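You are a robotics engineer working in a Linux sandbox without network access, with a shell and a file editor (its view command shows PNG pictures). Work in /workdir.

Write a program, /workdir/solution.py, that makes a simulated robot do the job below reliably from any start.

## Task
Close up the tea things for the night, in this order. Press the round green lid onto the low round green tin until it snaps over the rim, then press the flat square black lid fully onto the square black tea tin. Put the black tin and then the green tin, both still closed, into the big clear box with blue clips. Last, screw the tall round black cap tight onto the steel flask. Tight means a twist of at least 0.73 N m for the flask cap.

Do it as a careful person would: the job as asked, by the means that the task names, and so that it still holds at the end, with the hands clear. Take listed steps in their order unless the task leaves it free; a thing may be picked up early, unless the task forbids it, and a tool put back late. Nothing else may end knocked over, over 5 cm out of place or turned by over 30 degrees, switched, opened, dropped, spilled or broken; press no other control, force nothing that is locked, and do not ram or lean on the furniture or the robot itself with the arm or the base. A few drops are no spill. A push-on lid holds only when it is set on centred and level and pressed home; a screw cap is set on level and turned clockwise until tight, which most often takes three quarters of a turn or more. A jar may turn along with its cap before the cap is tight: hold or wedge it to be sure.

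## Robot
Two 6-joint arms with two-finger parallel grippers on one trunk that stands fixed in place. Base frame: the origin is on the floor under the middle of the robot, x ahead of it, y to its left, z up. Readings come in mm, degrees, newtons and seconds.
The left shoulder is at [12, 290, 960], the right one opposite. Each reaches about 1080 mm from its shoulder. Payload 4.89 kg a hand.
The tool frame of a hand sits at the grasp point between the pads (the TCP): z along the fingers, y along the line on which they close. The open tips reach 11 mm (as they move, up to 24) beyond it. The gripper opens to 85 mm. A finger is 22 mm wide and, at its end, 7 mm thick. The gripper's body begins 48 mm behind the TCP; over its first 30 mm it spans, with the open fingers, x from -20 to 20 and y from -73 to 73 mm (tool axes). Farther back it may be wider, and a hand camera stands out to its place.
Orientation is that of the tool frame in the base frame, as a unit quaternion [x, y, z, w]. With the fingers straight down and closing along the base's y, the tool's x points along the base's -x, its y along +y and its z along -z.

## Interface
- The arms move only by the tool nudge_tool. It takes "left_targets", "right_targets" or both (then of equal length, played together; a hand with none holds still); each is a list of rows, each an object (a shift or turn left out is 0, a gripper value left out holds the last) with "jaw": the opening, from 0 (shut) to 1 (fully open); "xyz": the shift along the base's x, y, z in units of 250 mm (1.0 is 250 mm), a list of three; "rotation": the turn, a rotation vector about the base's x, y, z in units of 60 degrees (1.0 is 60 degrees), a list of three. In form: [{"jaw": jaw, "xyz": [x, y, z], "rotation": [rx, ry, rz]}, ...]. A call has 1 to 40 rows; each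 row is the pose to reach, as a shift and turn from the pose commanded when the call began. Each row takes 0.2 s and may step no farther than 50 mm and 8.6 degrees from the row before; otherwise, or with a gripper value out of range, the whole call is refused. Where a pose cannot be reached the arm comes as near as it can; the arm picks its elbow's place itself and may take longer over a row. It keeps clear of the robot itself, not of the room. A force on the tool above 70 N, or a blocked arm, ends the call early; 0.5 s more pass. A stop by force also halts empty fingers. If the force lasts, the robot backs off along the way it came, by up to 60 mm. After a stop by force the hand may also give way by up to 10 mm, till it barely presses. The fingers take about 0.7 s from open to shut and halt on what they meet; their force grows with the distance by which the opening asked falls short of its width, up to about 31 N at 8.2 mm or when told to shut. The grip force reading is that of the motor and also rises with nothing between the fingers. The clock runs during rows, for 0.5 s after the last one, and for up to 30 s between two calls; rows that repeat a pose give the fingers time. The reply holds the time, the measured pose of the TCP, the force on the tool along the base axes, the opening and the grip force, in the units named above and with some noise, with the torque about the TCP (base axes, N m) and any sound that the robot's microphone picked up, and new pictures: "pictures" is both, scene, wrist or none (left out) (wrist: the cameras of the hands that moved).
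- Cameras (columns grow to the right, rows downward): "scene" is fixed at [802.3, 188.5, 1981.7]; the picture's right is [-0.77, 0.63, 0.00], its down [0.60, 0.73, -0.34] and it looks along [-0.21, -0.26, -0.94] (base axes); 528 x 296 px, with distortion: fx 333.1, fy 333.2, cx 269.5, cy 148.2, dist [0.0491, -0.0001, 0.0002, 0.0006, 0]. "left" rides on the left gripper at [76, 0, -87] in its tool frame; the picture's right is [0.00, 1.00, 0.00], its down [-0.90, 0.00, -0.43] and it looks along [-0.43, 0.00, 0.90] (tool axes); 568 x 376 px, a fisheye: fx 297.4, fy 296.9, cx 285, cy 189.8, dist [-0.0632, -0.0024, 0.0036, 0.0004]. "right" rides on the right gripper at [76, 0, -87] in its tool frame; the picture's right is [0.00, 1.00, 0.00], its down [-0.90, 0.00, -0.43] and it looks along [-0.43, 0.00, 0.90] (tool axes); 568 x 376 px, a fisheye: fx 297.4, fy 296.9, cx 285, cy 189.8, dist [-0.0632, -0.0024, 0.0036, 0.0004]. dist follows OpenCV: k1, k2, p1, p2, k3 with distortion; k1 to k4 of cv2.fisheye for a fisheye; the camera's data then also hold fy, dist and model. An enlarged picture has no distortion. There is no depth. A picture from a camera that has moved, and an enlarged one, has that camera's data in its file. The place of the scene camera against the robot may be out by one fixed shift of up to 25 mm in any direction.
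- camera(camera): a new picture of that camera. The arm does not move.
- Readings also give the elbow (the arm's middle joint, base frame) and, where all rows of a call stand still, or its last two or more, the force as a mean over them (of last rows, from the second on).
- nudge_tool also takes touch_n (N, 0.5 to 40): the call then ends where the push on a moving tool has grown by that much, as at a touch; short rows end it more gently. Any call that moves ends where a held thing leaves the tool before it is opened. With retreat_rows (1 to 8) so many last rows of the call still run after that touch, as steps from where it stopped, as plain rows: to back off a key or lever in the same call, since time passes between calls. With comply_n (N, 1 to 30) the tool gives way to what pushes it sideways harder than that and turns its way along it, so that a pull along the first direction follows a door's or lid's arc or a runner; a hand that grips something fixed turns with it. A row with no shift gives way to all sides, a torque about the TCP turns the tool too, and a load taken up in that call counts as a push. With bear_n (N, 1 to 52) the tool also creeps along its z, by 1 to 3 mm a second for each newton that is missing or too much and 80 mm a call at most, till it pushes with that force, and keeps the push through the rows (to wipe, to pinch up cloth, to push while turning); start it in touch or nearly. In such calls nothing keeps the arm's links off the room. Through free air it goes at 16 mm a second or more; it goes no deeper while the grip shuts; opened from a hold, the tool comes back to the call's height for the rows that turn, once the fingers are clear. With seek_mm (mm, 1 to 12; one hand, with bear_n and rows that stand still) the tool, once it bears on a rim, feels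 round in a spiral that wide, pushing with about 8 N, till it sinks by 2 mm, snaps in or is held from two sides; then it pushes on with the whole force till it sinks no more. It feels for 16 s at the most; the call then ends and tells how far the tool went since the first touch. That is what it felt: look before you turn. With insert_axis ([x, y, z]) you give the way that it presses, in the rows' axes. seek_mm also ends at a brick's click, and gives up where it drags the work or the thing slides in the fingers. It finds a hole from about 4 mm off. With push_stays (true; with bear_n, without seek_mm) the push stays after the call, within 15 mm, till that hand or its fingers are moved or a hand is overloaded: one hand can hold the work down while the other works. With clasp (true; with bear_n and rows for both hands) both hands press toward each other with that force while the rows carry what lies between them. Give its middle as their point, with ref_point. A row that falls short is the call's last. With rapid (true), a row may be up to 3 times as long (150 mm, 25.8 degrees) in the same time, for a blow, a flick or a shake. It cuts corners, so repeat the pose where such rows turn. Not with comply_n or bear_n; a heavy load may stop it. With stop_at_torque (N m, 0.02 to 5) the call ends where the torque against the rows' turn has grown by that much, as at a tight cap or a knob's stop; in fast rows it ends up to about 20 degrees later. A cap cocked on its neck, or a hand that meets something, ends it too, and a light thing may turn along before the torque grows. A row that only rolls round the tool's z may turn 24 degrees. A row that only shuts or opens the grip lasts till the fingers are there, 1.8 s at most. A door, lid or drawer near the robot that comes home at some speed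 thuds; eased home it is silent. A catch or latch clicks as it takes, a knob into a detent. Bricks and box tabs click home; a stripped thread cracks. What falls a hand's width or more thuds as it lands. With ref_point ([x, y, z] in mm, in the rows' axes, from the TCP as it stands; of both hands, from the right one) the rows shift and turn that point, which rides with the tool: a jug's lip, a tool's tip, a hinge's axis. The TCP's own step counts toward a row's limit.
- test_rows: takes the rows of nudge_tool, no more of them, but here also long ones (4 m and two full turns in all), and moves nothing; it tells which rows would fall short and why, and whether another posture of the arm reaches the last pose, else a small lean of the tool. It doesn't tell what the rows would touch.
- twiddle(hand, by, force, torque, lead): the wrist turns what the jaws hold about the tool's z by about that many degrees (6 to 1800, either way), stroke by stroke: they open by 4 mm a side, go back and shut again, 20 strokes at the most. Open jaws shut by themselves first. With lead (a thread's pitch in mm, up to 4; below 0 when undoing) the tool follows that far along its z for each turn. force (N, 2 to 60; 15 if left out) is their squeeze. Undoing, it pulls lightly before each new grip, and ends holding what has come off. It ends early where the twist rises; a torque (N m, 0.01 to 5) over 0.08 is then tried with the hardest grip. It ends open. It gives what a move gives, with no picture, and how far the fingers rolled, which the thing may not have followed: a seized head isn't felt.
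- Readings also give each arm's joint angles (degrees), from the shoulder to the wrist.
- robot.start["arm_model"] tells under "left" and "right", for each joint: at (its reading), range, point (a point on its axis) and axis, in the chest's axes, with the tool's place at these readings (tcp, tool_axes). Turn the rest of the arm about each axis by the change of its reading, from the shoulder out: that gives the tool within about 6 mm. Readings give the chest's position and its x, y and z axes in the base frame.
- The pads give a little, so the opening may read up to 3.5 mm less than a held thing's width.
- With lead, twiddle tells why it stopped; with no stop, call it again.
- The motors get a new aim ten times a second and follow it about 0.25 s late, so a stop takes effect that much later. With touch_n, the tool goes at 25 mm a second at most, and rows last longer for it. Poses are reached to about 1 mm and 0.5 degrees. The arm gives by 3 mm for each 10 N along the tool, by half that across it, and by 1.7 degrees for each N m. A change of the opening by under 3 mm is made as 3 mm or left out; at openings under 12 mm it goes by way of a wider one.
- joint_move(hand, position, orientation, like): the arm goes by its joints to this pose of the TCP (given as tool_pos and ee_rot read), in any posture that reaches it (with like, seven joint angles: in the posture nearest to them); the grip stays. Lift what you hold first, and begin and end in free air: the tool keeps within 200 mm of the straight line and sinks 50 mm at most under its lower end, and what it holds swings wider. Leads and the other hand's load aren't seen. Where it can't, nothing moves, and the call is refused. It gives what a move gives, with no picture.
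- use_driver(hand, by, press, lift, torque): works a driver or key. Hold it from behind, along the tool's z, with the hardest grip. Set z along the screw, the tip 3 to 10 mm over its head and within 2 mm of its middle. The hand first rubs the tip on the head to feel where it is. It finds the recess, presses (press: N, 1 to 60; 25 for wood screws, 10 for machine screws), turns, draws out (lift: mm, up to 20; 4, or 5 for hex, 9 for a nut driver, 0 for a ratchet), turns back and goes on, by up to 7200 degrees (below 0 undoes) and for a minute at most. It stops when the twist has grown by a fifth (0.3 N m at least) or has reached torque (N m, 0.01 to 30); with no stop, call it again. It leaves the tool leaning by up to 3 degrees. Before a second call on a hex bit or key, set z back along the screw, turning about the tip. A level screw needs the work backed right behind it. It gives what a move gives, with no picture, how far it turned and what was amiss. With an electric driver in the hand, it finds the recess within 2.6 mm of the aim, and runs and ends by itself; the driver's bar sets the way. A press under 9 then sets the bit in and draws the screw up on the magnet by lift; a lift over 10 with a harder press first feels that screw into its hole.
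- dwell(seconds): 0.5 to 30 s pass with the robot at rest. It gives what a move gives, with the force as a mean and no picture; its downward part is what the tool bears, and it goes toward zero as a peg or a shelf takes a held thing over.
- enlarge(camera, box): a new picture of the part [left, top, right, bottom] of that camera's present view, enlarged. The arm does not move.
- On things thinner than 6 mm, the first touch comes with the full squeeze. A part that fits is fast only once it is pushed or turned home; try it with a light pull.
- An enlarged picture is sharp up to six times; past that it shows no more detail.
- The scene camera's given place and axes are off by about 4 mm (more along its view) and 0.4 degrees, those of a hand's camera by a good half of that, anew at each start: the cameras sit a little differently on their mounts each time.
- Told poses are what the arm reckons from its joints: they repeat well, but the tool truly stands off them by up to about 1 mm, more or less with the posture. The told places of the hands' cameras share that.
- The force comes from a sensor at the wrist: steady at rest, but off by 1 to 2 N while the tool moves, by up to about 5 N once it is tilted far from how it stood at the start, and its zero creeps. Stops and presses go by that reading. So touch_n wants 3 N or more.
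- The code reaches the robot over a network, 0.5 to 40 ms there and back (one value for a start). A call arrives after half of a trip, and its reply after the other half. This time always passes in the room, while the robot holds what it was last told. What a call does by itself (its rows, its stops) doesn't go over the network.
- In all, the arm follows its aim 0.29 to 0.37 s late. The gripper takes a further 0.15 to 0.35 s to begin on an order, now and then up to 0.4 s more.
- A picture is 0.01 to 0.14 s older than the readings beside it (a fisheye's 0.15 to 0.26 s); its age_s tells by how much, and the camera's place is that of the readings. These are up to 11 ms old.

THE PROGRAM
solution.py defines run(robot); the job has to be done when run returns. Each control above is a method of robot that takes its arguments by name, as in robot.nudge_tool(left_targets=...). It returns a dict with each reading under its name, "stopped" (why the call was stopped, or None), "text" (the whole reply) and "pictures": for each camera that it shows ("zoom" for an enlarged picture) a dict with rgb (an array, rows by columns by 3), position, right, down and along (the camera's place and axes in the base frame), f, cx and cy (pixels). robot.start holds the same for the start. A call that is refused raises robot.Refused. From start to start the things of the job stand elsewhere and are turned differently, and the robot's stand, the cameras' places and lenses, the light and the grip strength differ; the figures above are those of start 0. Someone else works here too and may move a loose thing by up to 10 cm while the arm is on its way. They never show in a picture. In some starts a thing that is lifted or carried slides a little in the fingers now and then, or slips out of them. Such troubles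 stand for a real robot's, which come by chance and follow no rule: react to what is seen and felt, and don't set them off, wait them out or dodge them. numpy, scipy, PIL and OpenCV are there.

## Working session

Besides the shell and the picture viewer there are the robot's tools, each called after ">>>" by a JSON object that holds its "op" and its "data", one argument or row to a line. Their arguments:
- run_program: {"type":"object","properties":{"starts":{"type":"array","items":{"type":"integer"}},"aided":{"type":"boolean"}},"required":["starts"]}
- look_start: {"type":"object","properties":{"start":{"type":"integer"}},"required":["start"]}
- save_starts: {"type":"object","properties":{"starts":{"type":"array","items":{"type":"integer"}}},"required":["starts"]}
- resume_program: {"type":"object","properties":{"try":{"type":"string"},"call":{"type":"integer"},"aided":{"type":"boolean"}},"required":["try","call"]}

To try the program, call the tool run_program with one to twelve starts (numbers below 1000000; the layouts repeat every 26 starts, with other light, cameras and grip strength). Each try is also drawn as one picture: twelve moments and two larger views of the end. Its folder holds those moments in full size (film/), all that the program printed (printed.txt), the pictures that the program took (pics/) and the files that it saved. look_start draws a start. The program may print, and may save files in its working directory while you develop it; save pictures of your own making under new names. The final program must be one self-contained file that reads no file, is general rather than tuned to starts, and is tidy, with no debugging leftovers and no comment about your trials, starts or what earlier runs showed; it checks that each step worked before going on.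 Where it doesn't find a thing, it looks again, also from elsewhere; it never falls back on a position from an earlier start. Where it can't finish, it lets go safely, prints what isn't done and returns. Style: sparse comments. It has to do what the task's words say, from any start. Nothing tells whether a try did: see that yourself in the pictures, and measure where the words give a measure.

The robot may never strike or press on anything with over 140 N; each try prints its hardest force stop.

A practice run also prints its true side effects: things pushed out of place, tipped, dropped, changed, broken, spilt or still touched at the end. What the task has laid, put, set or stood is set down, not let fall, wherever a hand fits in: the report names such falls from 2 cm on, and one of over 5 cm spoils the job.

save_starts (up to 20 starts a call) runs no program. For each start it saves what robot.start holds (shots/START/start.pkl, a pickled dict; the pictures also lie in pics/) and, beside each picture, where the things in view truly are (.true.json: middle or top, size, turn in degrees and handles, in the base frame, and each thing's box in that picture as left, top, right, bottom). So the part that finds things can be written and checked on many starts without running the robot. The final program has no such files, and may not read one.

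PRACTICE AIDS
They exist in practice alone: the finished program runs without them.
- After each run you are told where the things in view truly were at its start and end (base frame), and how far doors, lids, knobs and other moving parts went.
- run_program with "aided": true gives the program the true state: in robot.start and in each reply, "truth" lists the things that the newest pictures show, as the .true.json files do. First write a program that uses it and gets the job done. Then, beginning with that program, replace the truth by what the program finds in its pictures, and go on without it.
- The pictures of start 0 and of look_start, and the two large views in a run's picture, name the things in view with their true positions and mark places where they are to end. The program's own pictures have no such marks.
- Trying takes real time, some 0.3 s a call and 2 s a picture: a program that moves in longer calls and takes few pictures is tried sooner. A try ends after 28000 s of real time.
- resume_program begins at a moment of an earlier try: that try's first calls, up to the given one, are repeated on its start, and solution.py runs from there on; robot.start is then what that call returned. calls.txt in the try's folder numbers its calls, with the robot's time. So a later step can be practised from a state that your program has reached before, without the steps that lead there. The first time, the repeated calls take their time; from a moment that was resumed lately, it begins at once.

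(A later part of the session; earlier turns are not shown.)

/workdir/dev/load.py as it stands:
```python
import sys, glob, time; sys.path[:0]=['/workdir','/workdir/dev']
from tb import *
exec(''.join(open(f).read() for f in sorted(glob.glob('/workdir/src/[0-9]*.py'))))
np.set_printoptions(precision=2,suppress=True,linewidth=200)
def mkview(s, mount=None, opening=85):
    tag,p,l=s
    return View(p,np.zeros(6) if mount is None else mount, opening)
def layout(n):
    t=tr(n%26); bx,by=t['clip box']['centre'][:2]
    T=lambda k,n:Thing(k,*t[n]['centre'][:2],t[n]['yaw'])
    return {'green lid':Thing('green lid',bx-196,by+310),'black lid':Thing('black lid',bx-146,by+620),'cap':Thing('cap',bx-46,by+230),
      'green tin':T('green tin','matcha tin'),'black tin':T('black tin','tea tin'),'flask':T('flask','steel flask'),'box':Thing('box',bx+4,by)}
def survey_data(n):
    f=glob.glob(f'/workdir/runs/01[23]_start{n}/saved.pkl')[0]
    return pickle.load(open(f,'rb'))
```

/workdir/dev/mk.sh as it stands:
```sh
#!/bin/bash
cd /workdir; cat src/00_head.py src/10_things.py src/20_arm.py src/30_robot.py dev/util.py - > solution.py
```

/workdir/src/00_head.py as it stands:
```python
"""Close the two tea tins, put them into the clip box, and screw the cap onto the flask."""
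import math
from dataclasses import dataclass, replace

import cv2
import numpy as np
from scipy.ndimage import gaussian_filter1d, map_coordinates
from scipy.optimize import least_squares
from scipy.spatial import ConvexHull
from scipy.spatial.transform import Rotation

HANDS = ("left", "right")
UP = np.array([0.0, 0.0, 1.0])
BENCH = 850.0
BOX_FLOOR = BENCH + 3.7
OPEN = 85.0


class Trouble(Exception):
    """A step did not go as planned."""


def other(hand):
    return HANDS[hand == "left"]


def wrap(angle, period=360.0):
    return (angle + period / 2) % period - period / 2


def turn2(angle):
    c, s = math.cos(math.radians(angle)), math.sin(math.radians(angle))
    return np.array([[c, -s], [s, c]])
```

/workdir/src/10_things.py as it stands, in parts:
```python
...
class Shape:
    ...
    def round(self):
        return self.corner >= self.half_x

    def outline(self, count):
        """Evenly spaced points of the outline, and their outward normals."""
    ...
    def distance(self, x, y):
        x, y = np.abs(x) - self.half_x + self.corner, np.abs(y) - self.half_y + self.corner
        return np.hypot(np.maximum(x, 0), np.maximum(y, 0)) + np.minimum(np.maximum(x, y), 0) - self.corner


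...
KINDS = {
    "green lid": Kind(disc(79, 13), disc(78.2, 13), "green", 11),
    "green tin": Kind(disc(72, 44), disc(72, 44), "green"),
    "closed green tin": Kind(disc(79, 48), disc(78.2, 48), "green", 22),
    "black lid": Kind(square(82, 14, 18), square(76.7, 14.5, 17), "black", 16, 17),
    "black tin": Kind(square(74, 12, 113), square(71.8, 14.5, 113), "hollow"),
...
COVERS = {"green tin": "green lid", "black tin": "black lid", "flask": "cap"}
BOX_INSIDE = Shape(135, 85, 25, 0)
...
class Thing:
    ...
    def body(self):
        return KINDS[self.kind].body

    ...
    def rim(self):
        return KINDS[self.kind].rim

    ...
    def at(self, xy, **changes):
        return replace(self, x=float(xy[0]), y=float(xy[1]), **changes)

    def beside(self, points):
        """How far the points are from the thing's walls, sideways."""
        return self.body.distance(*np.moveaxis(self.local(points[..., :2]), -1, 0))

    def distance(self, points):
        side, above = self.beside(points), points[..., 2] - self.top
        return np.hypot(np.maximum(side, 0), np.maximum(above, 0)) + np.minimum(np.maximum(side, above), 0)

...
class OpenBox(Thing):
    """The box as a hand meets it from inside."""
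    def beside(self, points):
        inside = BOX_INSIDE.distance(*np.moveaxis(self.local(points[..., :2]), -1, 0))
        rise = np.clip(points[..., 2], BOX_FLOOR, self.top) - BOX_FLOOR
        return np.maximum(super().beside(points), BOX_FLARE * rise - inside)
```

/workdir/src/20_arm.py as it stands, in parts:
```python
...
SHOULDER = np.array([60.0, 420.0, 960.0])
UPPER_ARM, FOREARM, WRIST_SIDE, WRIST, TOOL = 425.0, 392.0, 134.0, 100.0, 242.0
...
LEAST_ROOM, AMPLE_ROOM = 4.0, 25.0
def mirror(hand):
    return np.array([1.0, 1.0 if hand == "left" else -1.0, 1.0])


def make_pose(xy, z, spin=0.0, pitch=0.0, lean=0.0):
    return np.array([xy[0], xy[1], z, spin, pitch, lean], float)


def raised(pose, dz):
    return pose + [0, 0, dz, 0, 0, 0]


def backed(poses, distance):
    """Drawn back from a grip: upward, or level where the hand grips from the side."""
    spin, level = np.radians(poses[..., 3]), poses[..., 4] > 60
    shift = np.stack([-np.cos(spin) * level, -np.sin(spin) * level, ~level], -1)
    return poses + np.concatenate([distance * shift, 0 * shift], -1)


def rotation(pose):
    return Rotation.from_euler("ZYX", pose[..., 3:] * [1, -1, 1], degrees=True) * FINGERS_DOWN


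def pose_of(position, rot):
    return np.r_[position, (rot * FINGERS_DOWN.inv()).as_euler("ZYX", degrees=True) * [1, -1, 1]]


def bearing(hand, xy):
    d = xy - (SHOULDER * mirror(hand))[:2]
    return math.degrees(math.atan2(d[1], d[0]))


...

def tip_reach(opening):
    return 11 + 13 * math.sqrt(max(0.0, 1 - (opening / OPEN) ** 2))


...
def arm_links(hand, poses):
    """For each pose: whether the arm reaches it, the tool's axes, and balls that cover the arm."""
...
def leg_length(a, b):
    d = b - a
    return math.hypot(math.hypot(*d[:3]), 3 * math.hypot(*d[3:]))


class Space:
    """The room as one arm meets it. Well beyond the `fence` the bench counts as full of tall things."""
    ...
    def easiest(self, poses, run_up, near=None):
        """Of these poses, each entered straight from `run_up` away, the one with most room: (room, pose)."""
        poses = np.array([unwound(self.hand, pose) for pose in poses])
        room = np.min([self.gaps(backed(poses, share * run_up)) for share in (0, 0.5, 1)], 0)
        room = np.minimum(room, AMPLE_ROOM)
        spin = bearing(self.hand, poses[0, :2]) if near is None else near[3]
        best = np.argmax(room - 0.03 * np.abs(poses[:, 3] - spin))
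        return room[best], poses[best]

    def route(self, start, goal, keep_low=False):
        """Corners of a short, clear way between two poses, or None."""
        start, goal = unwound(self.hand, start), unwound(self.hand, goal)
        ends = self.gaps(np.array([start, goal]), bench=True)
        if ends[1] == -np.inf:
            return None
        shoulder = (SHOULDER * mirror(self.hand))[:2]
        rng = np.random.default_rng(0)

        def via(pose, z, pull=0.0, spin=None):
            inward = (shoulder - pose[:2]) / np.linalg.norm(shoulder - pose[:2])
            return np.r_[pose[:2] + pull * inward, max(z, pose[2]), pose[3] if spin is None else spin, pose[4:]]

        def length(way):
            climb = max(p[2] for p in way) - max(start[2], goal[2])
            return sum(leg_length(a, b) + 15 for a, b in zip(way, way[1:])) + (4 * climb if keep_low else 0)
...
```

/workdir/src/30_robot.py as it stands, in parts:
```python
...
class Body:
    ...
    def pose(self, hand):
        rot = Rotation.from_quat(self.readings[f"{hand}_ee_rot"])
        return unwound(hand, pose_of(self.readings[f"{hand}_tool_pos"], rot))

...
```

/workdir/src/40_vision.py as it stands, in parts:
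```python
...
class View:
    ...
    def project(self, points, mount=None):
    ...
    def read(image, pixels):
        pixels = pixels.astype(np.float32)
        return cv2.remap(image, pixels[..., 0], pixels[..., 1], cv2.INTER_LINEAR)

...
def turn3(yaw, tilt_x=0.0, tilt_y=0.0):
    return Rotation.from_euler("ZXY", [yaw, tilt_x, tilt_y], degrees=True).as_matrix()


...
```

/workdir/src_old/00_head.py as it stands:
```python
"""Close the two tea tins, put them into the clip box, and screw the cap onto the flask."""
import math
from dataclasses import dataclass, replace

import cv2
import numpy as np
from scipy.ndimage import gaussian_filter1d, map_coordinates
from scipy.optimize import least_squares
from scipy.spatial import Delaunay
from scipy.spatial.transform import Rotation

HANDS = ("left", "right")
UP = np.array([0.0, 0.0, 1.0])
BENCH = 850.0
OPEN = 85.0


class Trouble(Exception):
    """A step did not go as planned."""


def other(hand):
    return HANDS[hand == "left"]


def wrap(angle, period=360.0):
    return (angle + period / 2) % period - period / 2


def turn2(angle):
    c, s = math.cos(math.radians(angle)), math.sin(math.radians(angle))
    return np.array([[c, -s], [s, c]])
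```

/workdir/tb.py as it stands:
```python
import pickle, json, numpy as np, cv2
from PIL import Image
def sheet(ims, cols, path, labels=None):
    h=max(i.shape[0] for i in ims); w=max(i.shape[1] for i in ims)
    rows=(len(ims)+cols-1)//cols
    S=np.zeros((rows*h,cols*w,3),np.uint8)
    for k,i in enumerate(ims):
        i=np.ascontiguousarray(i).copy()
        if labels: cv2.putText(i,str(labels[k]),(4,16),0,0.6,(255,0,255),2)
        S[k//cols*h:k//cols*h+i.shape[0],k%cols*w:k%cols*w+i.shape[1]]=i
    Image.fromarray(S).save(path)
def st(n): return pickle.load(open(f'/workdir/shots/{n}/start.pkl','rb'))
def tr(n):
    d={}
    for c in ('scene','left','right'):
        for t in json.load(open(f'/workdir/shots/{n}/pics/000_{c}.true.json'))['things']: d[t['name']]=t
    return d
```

```bash
cd /workdir; cat > src/50_plans.py <<'E'


# ---------------------------------------------------------------- plans

PARKED = {hand: make_pose((np.array([300, 560, 0]) * mirror(hand))[:2], 1250) for hand in HANDS}
PITCHES = (0, 12, -12, 24, -24, 36, -36)
SIDE_RUN_UP = 90.0


def closed(thing):
    return replace(thing, kind="closed " + thing.kind)


def seat(vessel, cover):
    """A vessel's cover as it sits when it is home."""
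    return replace(vessel, kind=cover, foot=closed(vessel).top - KINDS[cover].body.height)


def yaws(thing):
    return np.arange(0, 360, 15.0) if thing.body.round else thing.yaw + np.arange(0, 360, 90.0)


def grips(thing, pitch):
    """The poses that hold a thing from above."""
    depth, slant = KINDS[thing.kind].depth, math.radians(pitch)
    z = thing.top - depth + 11 * (math.cos(slant) + abs(math.sin(slant)))
    ahead = (z - thing.top + min(depth, 18) / 2) * math.tan(slant)
    return np.array([make_pose(thing.xy - ahead * turn2(spin)[:, 0], z, spin, pitch) for spin in yaws(thing)])


def side_grips(flask):
    return np.array([make_pose(flask.xy - 2 * turn2(spin)[:, 0], flask.foot + 195, spin, 76)
                     for spin in np.arange(-90, 91, 7.5)])


def stroke_limits(hand, xy):
    """The highest and the lowest spin that the wrist can comfortably take here."""
    middle = middle_spin(hand, xy)
    return middle + 158, middle - 158


class Hold:
    """A thing in a hand: its axes and the middle of its rim, in tool axes."""

    def __init__(self, name, thing, pose):
        self.name, self.origin = name, thing
        back = rotation(pose).inv()
        self.turn = back.as_matrix() @ turn3(thing.yaw)
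        self.middle = back.apply(thing.rim_middle - pose[:3])

    def hull(self):
        return Thing(self.origin.kind, 0, 0, 0, -self.origin.rim.height).hull() @ self.turn.T + self.middle

    def thing(self, pose):
        """Where the thing is with the hand at this pose."""
        middle, axes = pose[:3] + rotation(pose).apply(self.middle), rotation(pose).as_matrix() @ self.turn
        yaw = math.degrees(math.atan2(axes[1, 0], axes[0, 0]))
        return self.origin.at(middle, yaw=yaw, foot=middle[2] - self.origin.rim.height)

    def placings(self, goal):
        """The poses that stand the thing level at the goal."""
        turns = [Rotation.from_matrix(turn3(yaw) @ self.turn.T) for yaw in yaws(goal)]
        return np.array([pose_of(goal.rim_middle - turn.apply(self.middle), turn) for turn in turns])


class World:
    """Where the things are believed to be, and how the arms can get at them."""

    def __init__(self):
        self.things, self.fence, self.work_area = {}, None, None

    def mark_out(self):
        places = [thing.xy for thing in self.things.values()]
        self.work_area = ConvexHull(places, qhull_options="QJ").equations
        self.fence = ConvexHull(places + [(0, 700), (0, -700)]).equations

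    def changed(self, name, thing):
        world = copy.copy(self)
        world.things = {**self.things, name: thing}
        return world

    def space(self, hand, other_pose=None, load=None, without=(), target=None, open_box=False):
        things = [OpenBox(**vars(thing)) if open_box and name == "box" else thing
                  for name, thing in self.things.items() if name not in without]
        return Space(hand, things, self.fence, PARKED[other(hand)] if other_pose is None else other_pose, load, target)

    def access(self, hand, poses, thing, without, other_pose=None, near=None):
        """The easiest of the poses at a thing, and the room that it leaves."""
        space = self.space(hand, other_pose, without=without, target=thing, open_box=True)
        return space.easiest(poses, SIDE_RUN_UP if poses[0, 4] > 60 else 50, near)

    def carry(self, name, goal, onto=None):
        """The best (room, hand, pitch) for taking a thing to a goal in one grip."""
        thing, best, best_merit = self.things[name], (-np.inf, None, 0), -np.inf
        for pitch in PITCHES:
            for hand in HANDS:
                room = self.access(hand, grips(thing, pitch), thing, [name])[0]
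                if room >= LEAST_ROOM:
                    room = min(room, self.access(hand, grips(goal, pitch), goal, [name, onto])[0])
                stretch = max(np.linalg.norm(t.xy - shoulder(hand)) for t in (thing, goal))
                merit = room - 0.4 * abs(pitch) - 0.004 * stretch
                if room >= LEAST_ROOM and merit > best_merit:
                    best, best_merit = (room, hand, pitch), merit
        return best

    def free_spots(self, name, margin):
        """Bare places on the bench among the things, the nearest first."""
        thing = self.things[name]
        grid = np.mgrid[300:1000:30, -400:600:30].reshape(2, -1).T.astype(float)
        free = (grid @ self.work_area[:, :2].T + self.work_area[:, 2]).max(1) < 30
        for neighbour in self.things.keys() - {name}:
            free &= self.things[neighbour].beside(grid) > thing.body.half_x + margin
        return [thing.at(xy, foot=BENCH) for xy in sorted(grid[free], key=lambda xy: np.linalg.norm(xy - thing.xy))]

    def relay(self, name, goal, onto=None):
        """A place to set a thing down on its way to a goal that no single grip serves."""
        best, best_merit = None, -np.inf
        detour = [(np.linalg.norm(spot.xy - self.things[name].xy) + np.linalg.norm(spot.xy - goal.xy), spot)
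                  for spot in self.free_spots(name, 45)]
        for length, spot in sorted(detour, key=lambda pair: pair[0])[:80]:
            if AMPLE_ROOM - 0.05 * length < best_merit:
                break
            second, _, pitch = self.changed(name, spot).carry(name, goal, onto)
            if second >= LEAST_ROOM:
                first, _, first_pitch = self.carry(name, spot)
                merit = (first + second) / 2 - 0.4 * (abs(pitch) + abs(first_pitch)) - 0.05 * length
                if merit > best_merit:
                    best, best_merit = spot, merit
        return best

    def flask_station(self):
        """The hand that holds the flask, its grip there, and where the flask stands to be capped."""
        flask, best, best_merit = self.things["flask"], None, -np.inf
        for holder in HANDS:
            turner = other(holder)
            at_home = self.access(holder, side_grips(flask), flask, ["flask"])[0]
            for spot in [flask] + self.free_spots("flask", 50) if at_home >= LEAST_ROOM else []:
                cost = 0.04 * np.linalg.norm(spot.xy - flask.xy)
                if at_home - cost < best_merit:
                    break
                spins = np.linspace(*stroke_limits(turner, spot.xy), 12)
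                turning = np.array([make_pose(spot.xy, spot.foot + z, spin) for z in (290, 350) for spin in spins])
                if not arm_links(turner, turning)[0].all():
                    continue
                room, grip = self.access(holder, side_grips(spot), spot, ["flask"])
                room = min(room, at_home, self.space(turner, grip, without=["flask"]).gaps(turning).min())
                if "cap" in self.things:
                    cap = self.things["cap"]
                    room = min(room, self.changed("flask", spot).access(turner, grips(cap, 0), cap, ["cap"], grip)[0])
                if room >= LEAST_ROOM and room - cost > best_merit:
                    best, best_merit = (holder, grip, spot), room - cost
        if best is None:
            raise Trouble("there is no place where both hands get at the flask")
        return best

    def viewpoint(self, space, name, near, scale=1.0, loaded=False):
        """A pose near `near` from which the hand's camera has a clear view of a thing's rim.
        A loaded hand sees only what lies right under the camera."""
        thing = self.things[name]
        turns = np.array([[0, 0, 0, near[3] + spin, pitch, 0] for spin in range(-180, 180, 15)
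                          for pitch in (*PITCHES, 48, -48)], float)
        ways = rotation(turns)
        others = [t for n, t in self.things.items() if n != name and t.top > thing.top]
        best, best_cost = None, np.inf
        for farther in (1.0, 1.25, 1.6):
            depth = scale * farther * max(187 if loaded else 165, 1.35 * thing.rim.half_x)
            sight = np.array([-(0.1 if loaded else 0.3) * depth, 0, depth])
            poses = turns + np.c_[thing.rim_middle - ways.apply(LENS + sight), np.zeros((len(turns), 3))]
            poses = np.array([unwound(space.hand, pose) for pose in poses])
            rays = -ways.apply(sight)
            slant = np.degrees(np.arccos(rays[:, 2] / np.linalg.norm(sight)))
            gaps = space.gaps(poses, bench=True)
            cost = np.maximum(slant - 20, 0) + 2 * np.maximum(AMPLE_ROOM + 5 - gaps, 0) + 40 * (farther - 1)
            cost += 0.05 * np.array([leg_length(pose, near) for pose in poses])
            for neighbour in others:
                line = thing.rim_middle + rays[:, None] * np.array([0.1, 0.3, 0.5, 0.7])[:, None]
                cost += np.maximum(35 - neighbour.distance(line).min(1), 0)
            cost[gaps < 10] = np.inf
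            if cost.min() < best_cost:
                best, best_cost = poses[cost.argmin()], cost.min()
        if best is None:
            raise Trouble(f"there is no place from which to look at the {name}")
        return best

    def box_spot(self, name, clutter):
        """Where a tin goes in the box, in the box's axes, and how well a hand fits there: a tall tin
        wants bare floor, a low one goes near the middle."""
        tin, box = self.things[name], self.things["box"]
        radius = KINDS[name].body.half_x
        grid = np.mgrid[-120:121:3, -60:61:3].reshape(2, -1).T.astype(float)
        footprint = KINDS[name].body.outline(24)[0]
        fits = BOX_INSIDE.distance(*np.moveaxis(grid[:, None] + footprint, -1, 0)).max(1) < -2
        places = box.xy + grid @ turn2(box.yaw).T
        for neighbour in self.things.keys() - {name, "box"}:
            fits &= self.things[neighbour].beside(places) > tin.body.half_x + 12
        cost = clutter(grid, radius) if tin.body.height > 2 * radius else np.linalg.norm(grid, axis=1)
        for least in (9, LEAST_ROOM):
            for i in np.flatnonzero(fits)[np.argsort(cost[fits])][:600]:
                goal = self.in_box(name, grid[i])
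                if any(self.access(hand, grips(goal, 0), goal, [name])[0] >= least for hand in HANDS):
                    return grid[i]
        raise Trouble(f"there is no room in the box for the {name}")

    def in_box(self, name, offset):
        box = self.things["box"]
        return Thing("closed " + name, *(box.xy + turn2(box.yaw) @ offset), box.yaw, BOX_FLOOR)
E
python - <<'E'
def sub(p, a, b):
    s = open(p).read()
    assert s.count(a) == 1, (p, a, s.count(a))
    open(p, 'w').write(s.replace(a, b))
sub('src/00_head.py','import math\n','import copy\nimport math\n')
p='src/20_arm.py'
s=open(p).read()
a=s.index('def bearing('); b=s.index('def tip_reach')
s=s[:a]+'''def shoulder(hand):
    return (SHOULDER * mirror(hand))[:2]


def middle_spin(hand, xy):
    """The spin at which the last joint is in the middle of its range."""
    dx, dy = xy - shoulder(hand)
    sideways = math.asin(WRIST_SIDE / max(math.hypot(dx, dy), 2 * WRIST_SIDE))
    return math.degrees(math.atan2(dy, dx) + mirror(hand)[1] * sideways)


def unwound(hand, pose):
    """The same pose, its spin counted the way that the last joint has to turn to it."""
    middle = middle_spin(hand, pose[:2])
    return np.r_[pose[:3], middle + wrap(pose[3] - middle), pose[4:]]


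'''+s[b:]
s=s.replace('''        shoulder = (SHOULDER * mirror(self.hand))[:2]
''','').replace('''            inward = (shoulder - pose[:2]) / np.linalg.norm(shoulder - pose[:2])
            return np.r_[pose[:2] + pull * inward, max(z, pose[2]), pose[3] if spin is None else spin, pose[4:]]''','''            inward = shoulder(self.hand) - pose[:2]
            return np.r_[pose[:2] + pull * inward / np.linalg.norm(inward), max(z, pose[2]), pose[3:]]''').replace('def via(pose, z, pull=0.0, spin=None):','def via(pose, z, pull):')
s=s.replace('spin = bearing(self.hand, poses[0, :2]) if','spin = middle_spin(self.hand, poses[0, :2]) if')
open(p,'w').write(s)
E
cat > dev/t10.py <<'E'
from load import *
def check(L, verbose=True):
    W=World(); W.things=dict(L); W.mark_out(); out=[]; ok=True
    def route(hand,a,b,load=None,without=(),op=None):
        nonlocal ok
        w=W.space(hand,op,load,without).route(a,b,keep_low=load is not None)
        if w is None: ok=False; out.append('NOROUTE'); 
        return w
    def do(name,goal,onto=None):
        nonlocal ok
        room,hand,pitch=W.carry(name,goal,onto)
        if hand is None: return False
        t=W.things[name]; g=W.access(hand,grips(t,pitch),t,[name])[1]
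        v=W.viewpoint(W.space(hand),name,raised(g,60)); route(hand,PARKED[hand],v); route(hand,v,raised(g,KINDS[t.kind].depth+12))
        H=Hold(name,t,g); del W.things[name]; p=W.access(hand,H.placings(goal),goal,[onto],near=g)[1]; at=raised(g,30)
        look=onto or ('box' if goal.foot>BENCH else None)
        if look:
            v=W.viewpoint(W.space(hand,load=H.hull()),look,raised(p,80),loaded=True); route(hand,at,v,H.hull()); at=v
        up=(W.things[look].top-goal.foot if look else 10)+15
        route(hand,at,raised(p,up),H.hull()); W.things[name]=goal
        out.append(f'{hand[0]}{pitch}:{room:.0f}'); return True
    def full(name,goal,onto=None):
        nonlocal ok
        out.append('| '+name)
        if not do(name,goal,onto):
            s=W.relay(name,goal,onto)
            if s is None: ok=False; out.append('NOPLAN'); W.things[name]=goal; return
            do(name,s); out.append(f'({s.x:.0f},{s.y:.0f})'); do(name,goal,onto)
    try:
        for tin in ('green tin','black tin'):
            lid=COVERS[tin]; full(lid,seat(W.things[tin],lid),tin); del W.things[lid]; W.things[tin]=closed(W.things[tin])
        for tin in ('black tin','green tin'):
            off=W.box_spot(tin,lambda g,r:np.linalg.norm(g-[-90,45],axis=1)); full(tin,W.in_box(tin,off)); out.append(str(off))
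        holder,grip,spot=W.flask_station(); f=W.things['flask']
        room,g=W.access(holder,side_grips(f),f,['flask'])
        v=W.viewpoint(W.space(holder),'flask',raised(g,150)); route(holder,PARKED[holder],v); route(holder,v,backed(g,90))
        H=Hold('flask',f,g); w=route(holder,raised(g,30),raised(grip,30),H.hull(),['flask'])
        out.append(f'| flask {holder} {room:.0f} ({f.x:.0f},{f.y:.0f})->({spot.x:.0f},{spot.y:.0f}) spin {g[3]:.0f}->{grip[3]:.0f} look {v[3]:.0f},{v[4]:.0f} climb {max(p[2] for p in w)-g[2] if w else 0:.0f}')
    except Trouble as e: ok=False; out.append(str(e))
    return ok,' '.join(out)
if __name__=='__main__':
    for n in range(20):
        t0=time.time(); ok,s=check(layout(n)); print(n,'' if ok else 'BAD',s,f'{time.time()-t0:.0f}s',flush=True)
E
cd dev; python t10.py
```

```text
0  | green lid l0:25 | black lid l0:22 | black tin r24:11 [-87.  45.] | green tin r12:15 [ 3. -6.] | flask left 21 (939,-90)->(660,-10) spin -23->-23 look 142,-36 climb 30 2s
1  | green lid l0:25 | black lid l0:25 | black tin l12:11 [-87.  45.] | green tin r12:15 [ 3. -6.] | flask left 21 (837,8)->(630,80) spin -22->-22 look -142,-36 climb 30 2s
2 BAD | green lid l0:25 | black lid l0:25 | black tin NOROUTE l12:11 [-87.  45.] | green tin r12:15 [ 3. -6.] | flask left 21 (992,124)->(630,80) spin -8->-22 look 127,-36 climb 30 1s
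3 BAD | green lid l0:25 | black lid l12:25 | black tin NOROUTE l12:11 [-87.  45.] | green tin r12:15 [ 3. -6.] | flask left 21 (994,52)->(630,50) spin -15->-22 look 135,-36 climb 30 3s
4  | green lid l0:25 | black lid l0:25 | black tin l0:11 [-87.  45.] | green tin r12:15 [ 3. -6.] | flask left 21 (916,-68)->(630,80) spin -23->-22 look 128,-36 climb 30 2s
5  | green lid l0:25 | black lid l0:25 | black tin r0:11 [-87.  45.] | green tin r12:15 [ 3. -6.] | flask left 21 (982,-71)->(660,20) spin -23->-22 look 128,-48 climb 30 2s
6 BAD | green lid l0:25 | black lid l12:25 | black tin NOROUTE l24:11 [-87.  45.] | green tin r12:15 [ 3. -6.] | flask left 21 (898,214)->(660,50) spin -7->-23 look 112,-24 climb 30 2s
7  | green lid l0:25 | black lid l0:25 | black tin r12:11 [-87.  45.] | green tin r-12:15 [ 3. -6.] | flask left 21 (917,88)->(660,50) spin -15->-23 look 105,-36 climb 30 2s
8 BAD | green lid l0:25 | black lid l24:25 | black tin NOROUTE l36:11 [-87.  45.] | green tin r-24:17 [ 3. -6.] | flask left 21 (928,-121)->(660,-10) spin -22->-23 look 143,-36 climb 30 2s
9  | green lid l0:25 | black lid l0:25 | black tin l0:11 [-87.  45.] | green tin r12:15 [ 3. -6.] | flask left 21 (885,27)->(630,80) spin -15->-22 look 105,-36 climb 30 2s
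10  | green lid l12:25 | black lid l0:25 | black tin l0:11 [-87.  45.] | green tin r12:15 [ 3. -6.] | flask left 21 (935,11)->(630,80) spin -15->-22 look 120,-36 climb 30 2s
11 BAD | green lid l0:25 | black lid l0:25 | black tin NOROUTE l12:11 [-87.  45.] | green tin r-12:15 [ 3. -6.] | flask left 21 (873,194)->(630,80) spin -8->-22 look 98,-36 climb 30 3s
12  | green lid l0:25 | black lid l0:25 | black tin l0:11 [-87.  45.] | green tin r-12:15 [ 3. -6.] | flask left 21 (710,145)->(600,110) spin -15->-15 look -15,0 climb 30 2s
13 BAD | green lid l0:25 | black lid l0:25 | black tin NOROUTE l0:11 [-87.  45.] | green tin r-24:15 [ 3. -6.] | flask left 21 (743,185)->(600,110) spin -8->-15 look -8,0 climb 30 3s
14  | green lid l0:25 | black lid l0:25 | black tin l0:11 [-87.  45.] | green tin r-12:15 [ 3. -6.] | flask left 21 (643,230)->(570,140) spin -8->-15 look -8,0 climb 30 3s
15  | green lid r0:25 | black lid l0:25 | black tin l12:11 [-87.  45.] | green tin r12:15 [ 3. -6.] | flask left 21 (979,9)->(660,50) spin -15->-23 look 135,-36 climb 30 2s
16 BAD | green lid l0:25 | black lid l0:24 | black tin NOROUTE l24:11 [-87.  45.] | green tin r12:15 [ 3. -6.] | flask left 21 (1005,234)->(660,50) spin -0->-23 look 135,-36 climb 30 1s
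17  | green lid l0:25 | black lid l0:25 | black tin l0:11 [-87.  45.] | green tin r12:15 [ 3. -6.] | flask left 21 (817,-177)->(750,-100) spin -30->-30 look 105,-36 climb 30 1s
18 BAD | green lid l12:25 | black lid l0:12 | black tin NOROUTE l0:12 (660,-40) r0:11 [-87.  45.] | green tin r12:15 [ 3. -6.] | flask left 21 (755,59)->(660,50) spin -15->-23 look -15,12 climb 30 5s
19  | green lid l12:25 | black lid l0:25 | black tin r0:11 [-87.  45.] | green tin r12:15 [ 3. -6.] | flask left 21 (983,-21)->(660,20) spin -15->-22 look 150,-36 climb 30 2s
```

```bash
cd /workdir; cat >> src/40_vision.py <<'E'


class Floor:
    """What lies on the box's floor, told by the edges in pictures of it."""

    def __init__(self, views, box):
        self.grid = np.mgrid[-128:129:2, -78:79:2].transpose(1, 2, 0).astype(float)
        plane = np.dstack([box.xy + self.grid @ turn2(box.yaw).T, np.full(self.grid.shape[:2], BOX_FLOOR + 6)])
        self.edges = np.zeros(self.grid.shape[:2], complex)
        for view in views:
            pixels = view.project(plane)
            tone = view.read(cv2.GaussianBlur(view.tone, (0, 0), 1.0), pixels).mean(2)
            slope = (cv2.Sobel(tone, -1, 0, 1) + 1j * cv2.Sobel(tone, -1, 1, 0)) / 8
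            free = cv2.erode(view.read(view.free, pixels), np.ones((3, 3)))
            self.edges += free * slope ** 2 / (np.abs(slope) ** 2 + 0.06 ** 2) / len(views)

    def under(self, place, footprint):
        """How much lies under a footprint, and how unevenly: crosswise, or more to one side."""
        offsets = self.grid - place
        inside = footprint.distance(offsets[..., 0], offsets[..., 1]) < 0
        edges = self.edges[inside]
        cover = np.abs(edges).mean()
        lopsided = np.linalg.norm(np.abs(edges) @ offsets[inside]) / len(edges) / footprint.half_x
        return cover, cover - abs(edges.mean()) + 2 * lopsided
E
cat > dev/t11.py <<'E'
from load import *
S=pickle.load(open('/workdir/runs/005_start13/saved.pkl','rb')); b=layout(13)['box']
V=[mkview(s,np.array([-0.02,-0.09,0,-1.75,0.45,0])) for s in S[:2]]
F=Floor(V,b); ims=[]
im=np.dstack([(np.angle(F.edges)+np.pi)/np.pi*90,np.full(F.edges.shape,255),np.abs(F.edges)*255]).astype(np.uint8)
ims.append(cv2.resize(cv2.cvtColor(im,cv2.COLOR_HSV2RGB),None,fx=4,fy=4,interpolation=0))
for k in ('black tin','green tin'):
    g=np.mgrid[-96:97:3,-48:49:3].transpose(1,2,0)
    R=np.array([[F.under(p,KINDS[k].body) for p in row] for row in g])
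    for j in (0,1):
        c=R[...,j]; o=np.argsort(c.ravel())[:400:40]; print(k,j,[(g.reshape(-1,2)[i].tolist(),round(c.ravel()[i],3)) for i in o])
        im=cv2.applyColorMap(np.uint8(np.clip(c/0.3,0,1)*255),cv2.COLORMAP_JET)[...,::-1]
        ims.append(cv2.copyMakeBorder(cv2.resize(im,None,fx=6,fy=6,interpolation=0),64,0,60,0,0))
sheet(ims,5,'/workdir/pics/a.png')
E
rm -f pics/a.png; cd dev; python t11.py
```

```text
black tin 0 [([-75, 45], np.float64(0.072)), ([-93, 33], np.float64(0.082)), ([-42, 45], np.float64(0.092)), ([-72, 30], np.float64(0.109)), ([-93, 12], np.float64(0.128)), ([-51, 30], np.float64(0.151)), ([-78, 12], np.float64(0.173)), ([-33, 30], np.float64(0.192)), ([96, 45], np.float64(0.209)), ([-27, 27], np.float64(0.225))]
black tin 1 [([-54, 42], np.float64(0.044)), ([-69, 48], np.float64(0.062)), ([-90, 39], np.float64(0.073)), ([-21, -24], np.float64(0.086)), ([-90, 27], np.float64(0.105)), ([-36, -33], np.float64(0.12)), ([-24, -9], np.float64(0.134)), ([3, -33], np.float64(0.144)), ([9, -33], np.float64(0.149)), ([-12, -6], np.float64(0.155))]
green tin 0 [([-96, 33], np.float64(0.059)), ([-90, 30], np.float64(0.068)), ([-87, 45], np.float64(0.072)), ([-45, 39], np.float64(0.083)), ([-78, 24], np.float64(0.097)), ([-27, 36], np.float64(0.119)), ([-24, 48], np.float64(0.146)), ([-27, 27], np.float64(0.167)), ([-57, 21], np.float64(0.182)), ([-12, 45], np.float64(0.197))]
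green tin 1 [([-66, 39], np.float64(0.028)), ([3, -9], np.float64(0.058)), ([-45, 42], np.float64(0.066)), ([-96, 18], np.float64(0.075)), ([0, -15], np.float64(0.083)), ([-84, 21], np.float64(0.091)), ([-60, 33], np.float64(0.101)), ([-18, -33], np.float64(0.108)), ([9, -18], np.float64(0.115)), ([-39, -36], np.float64(0.121))]
```

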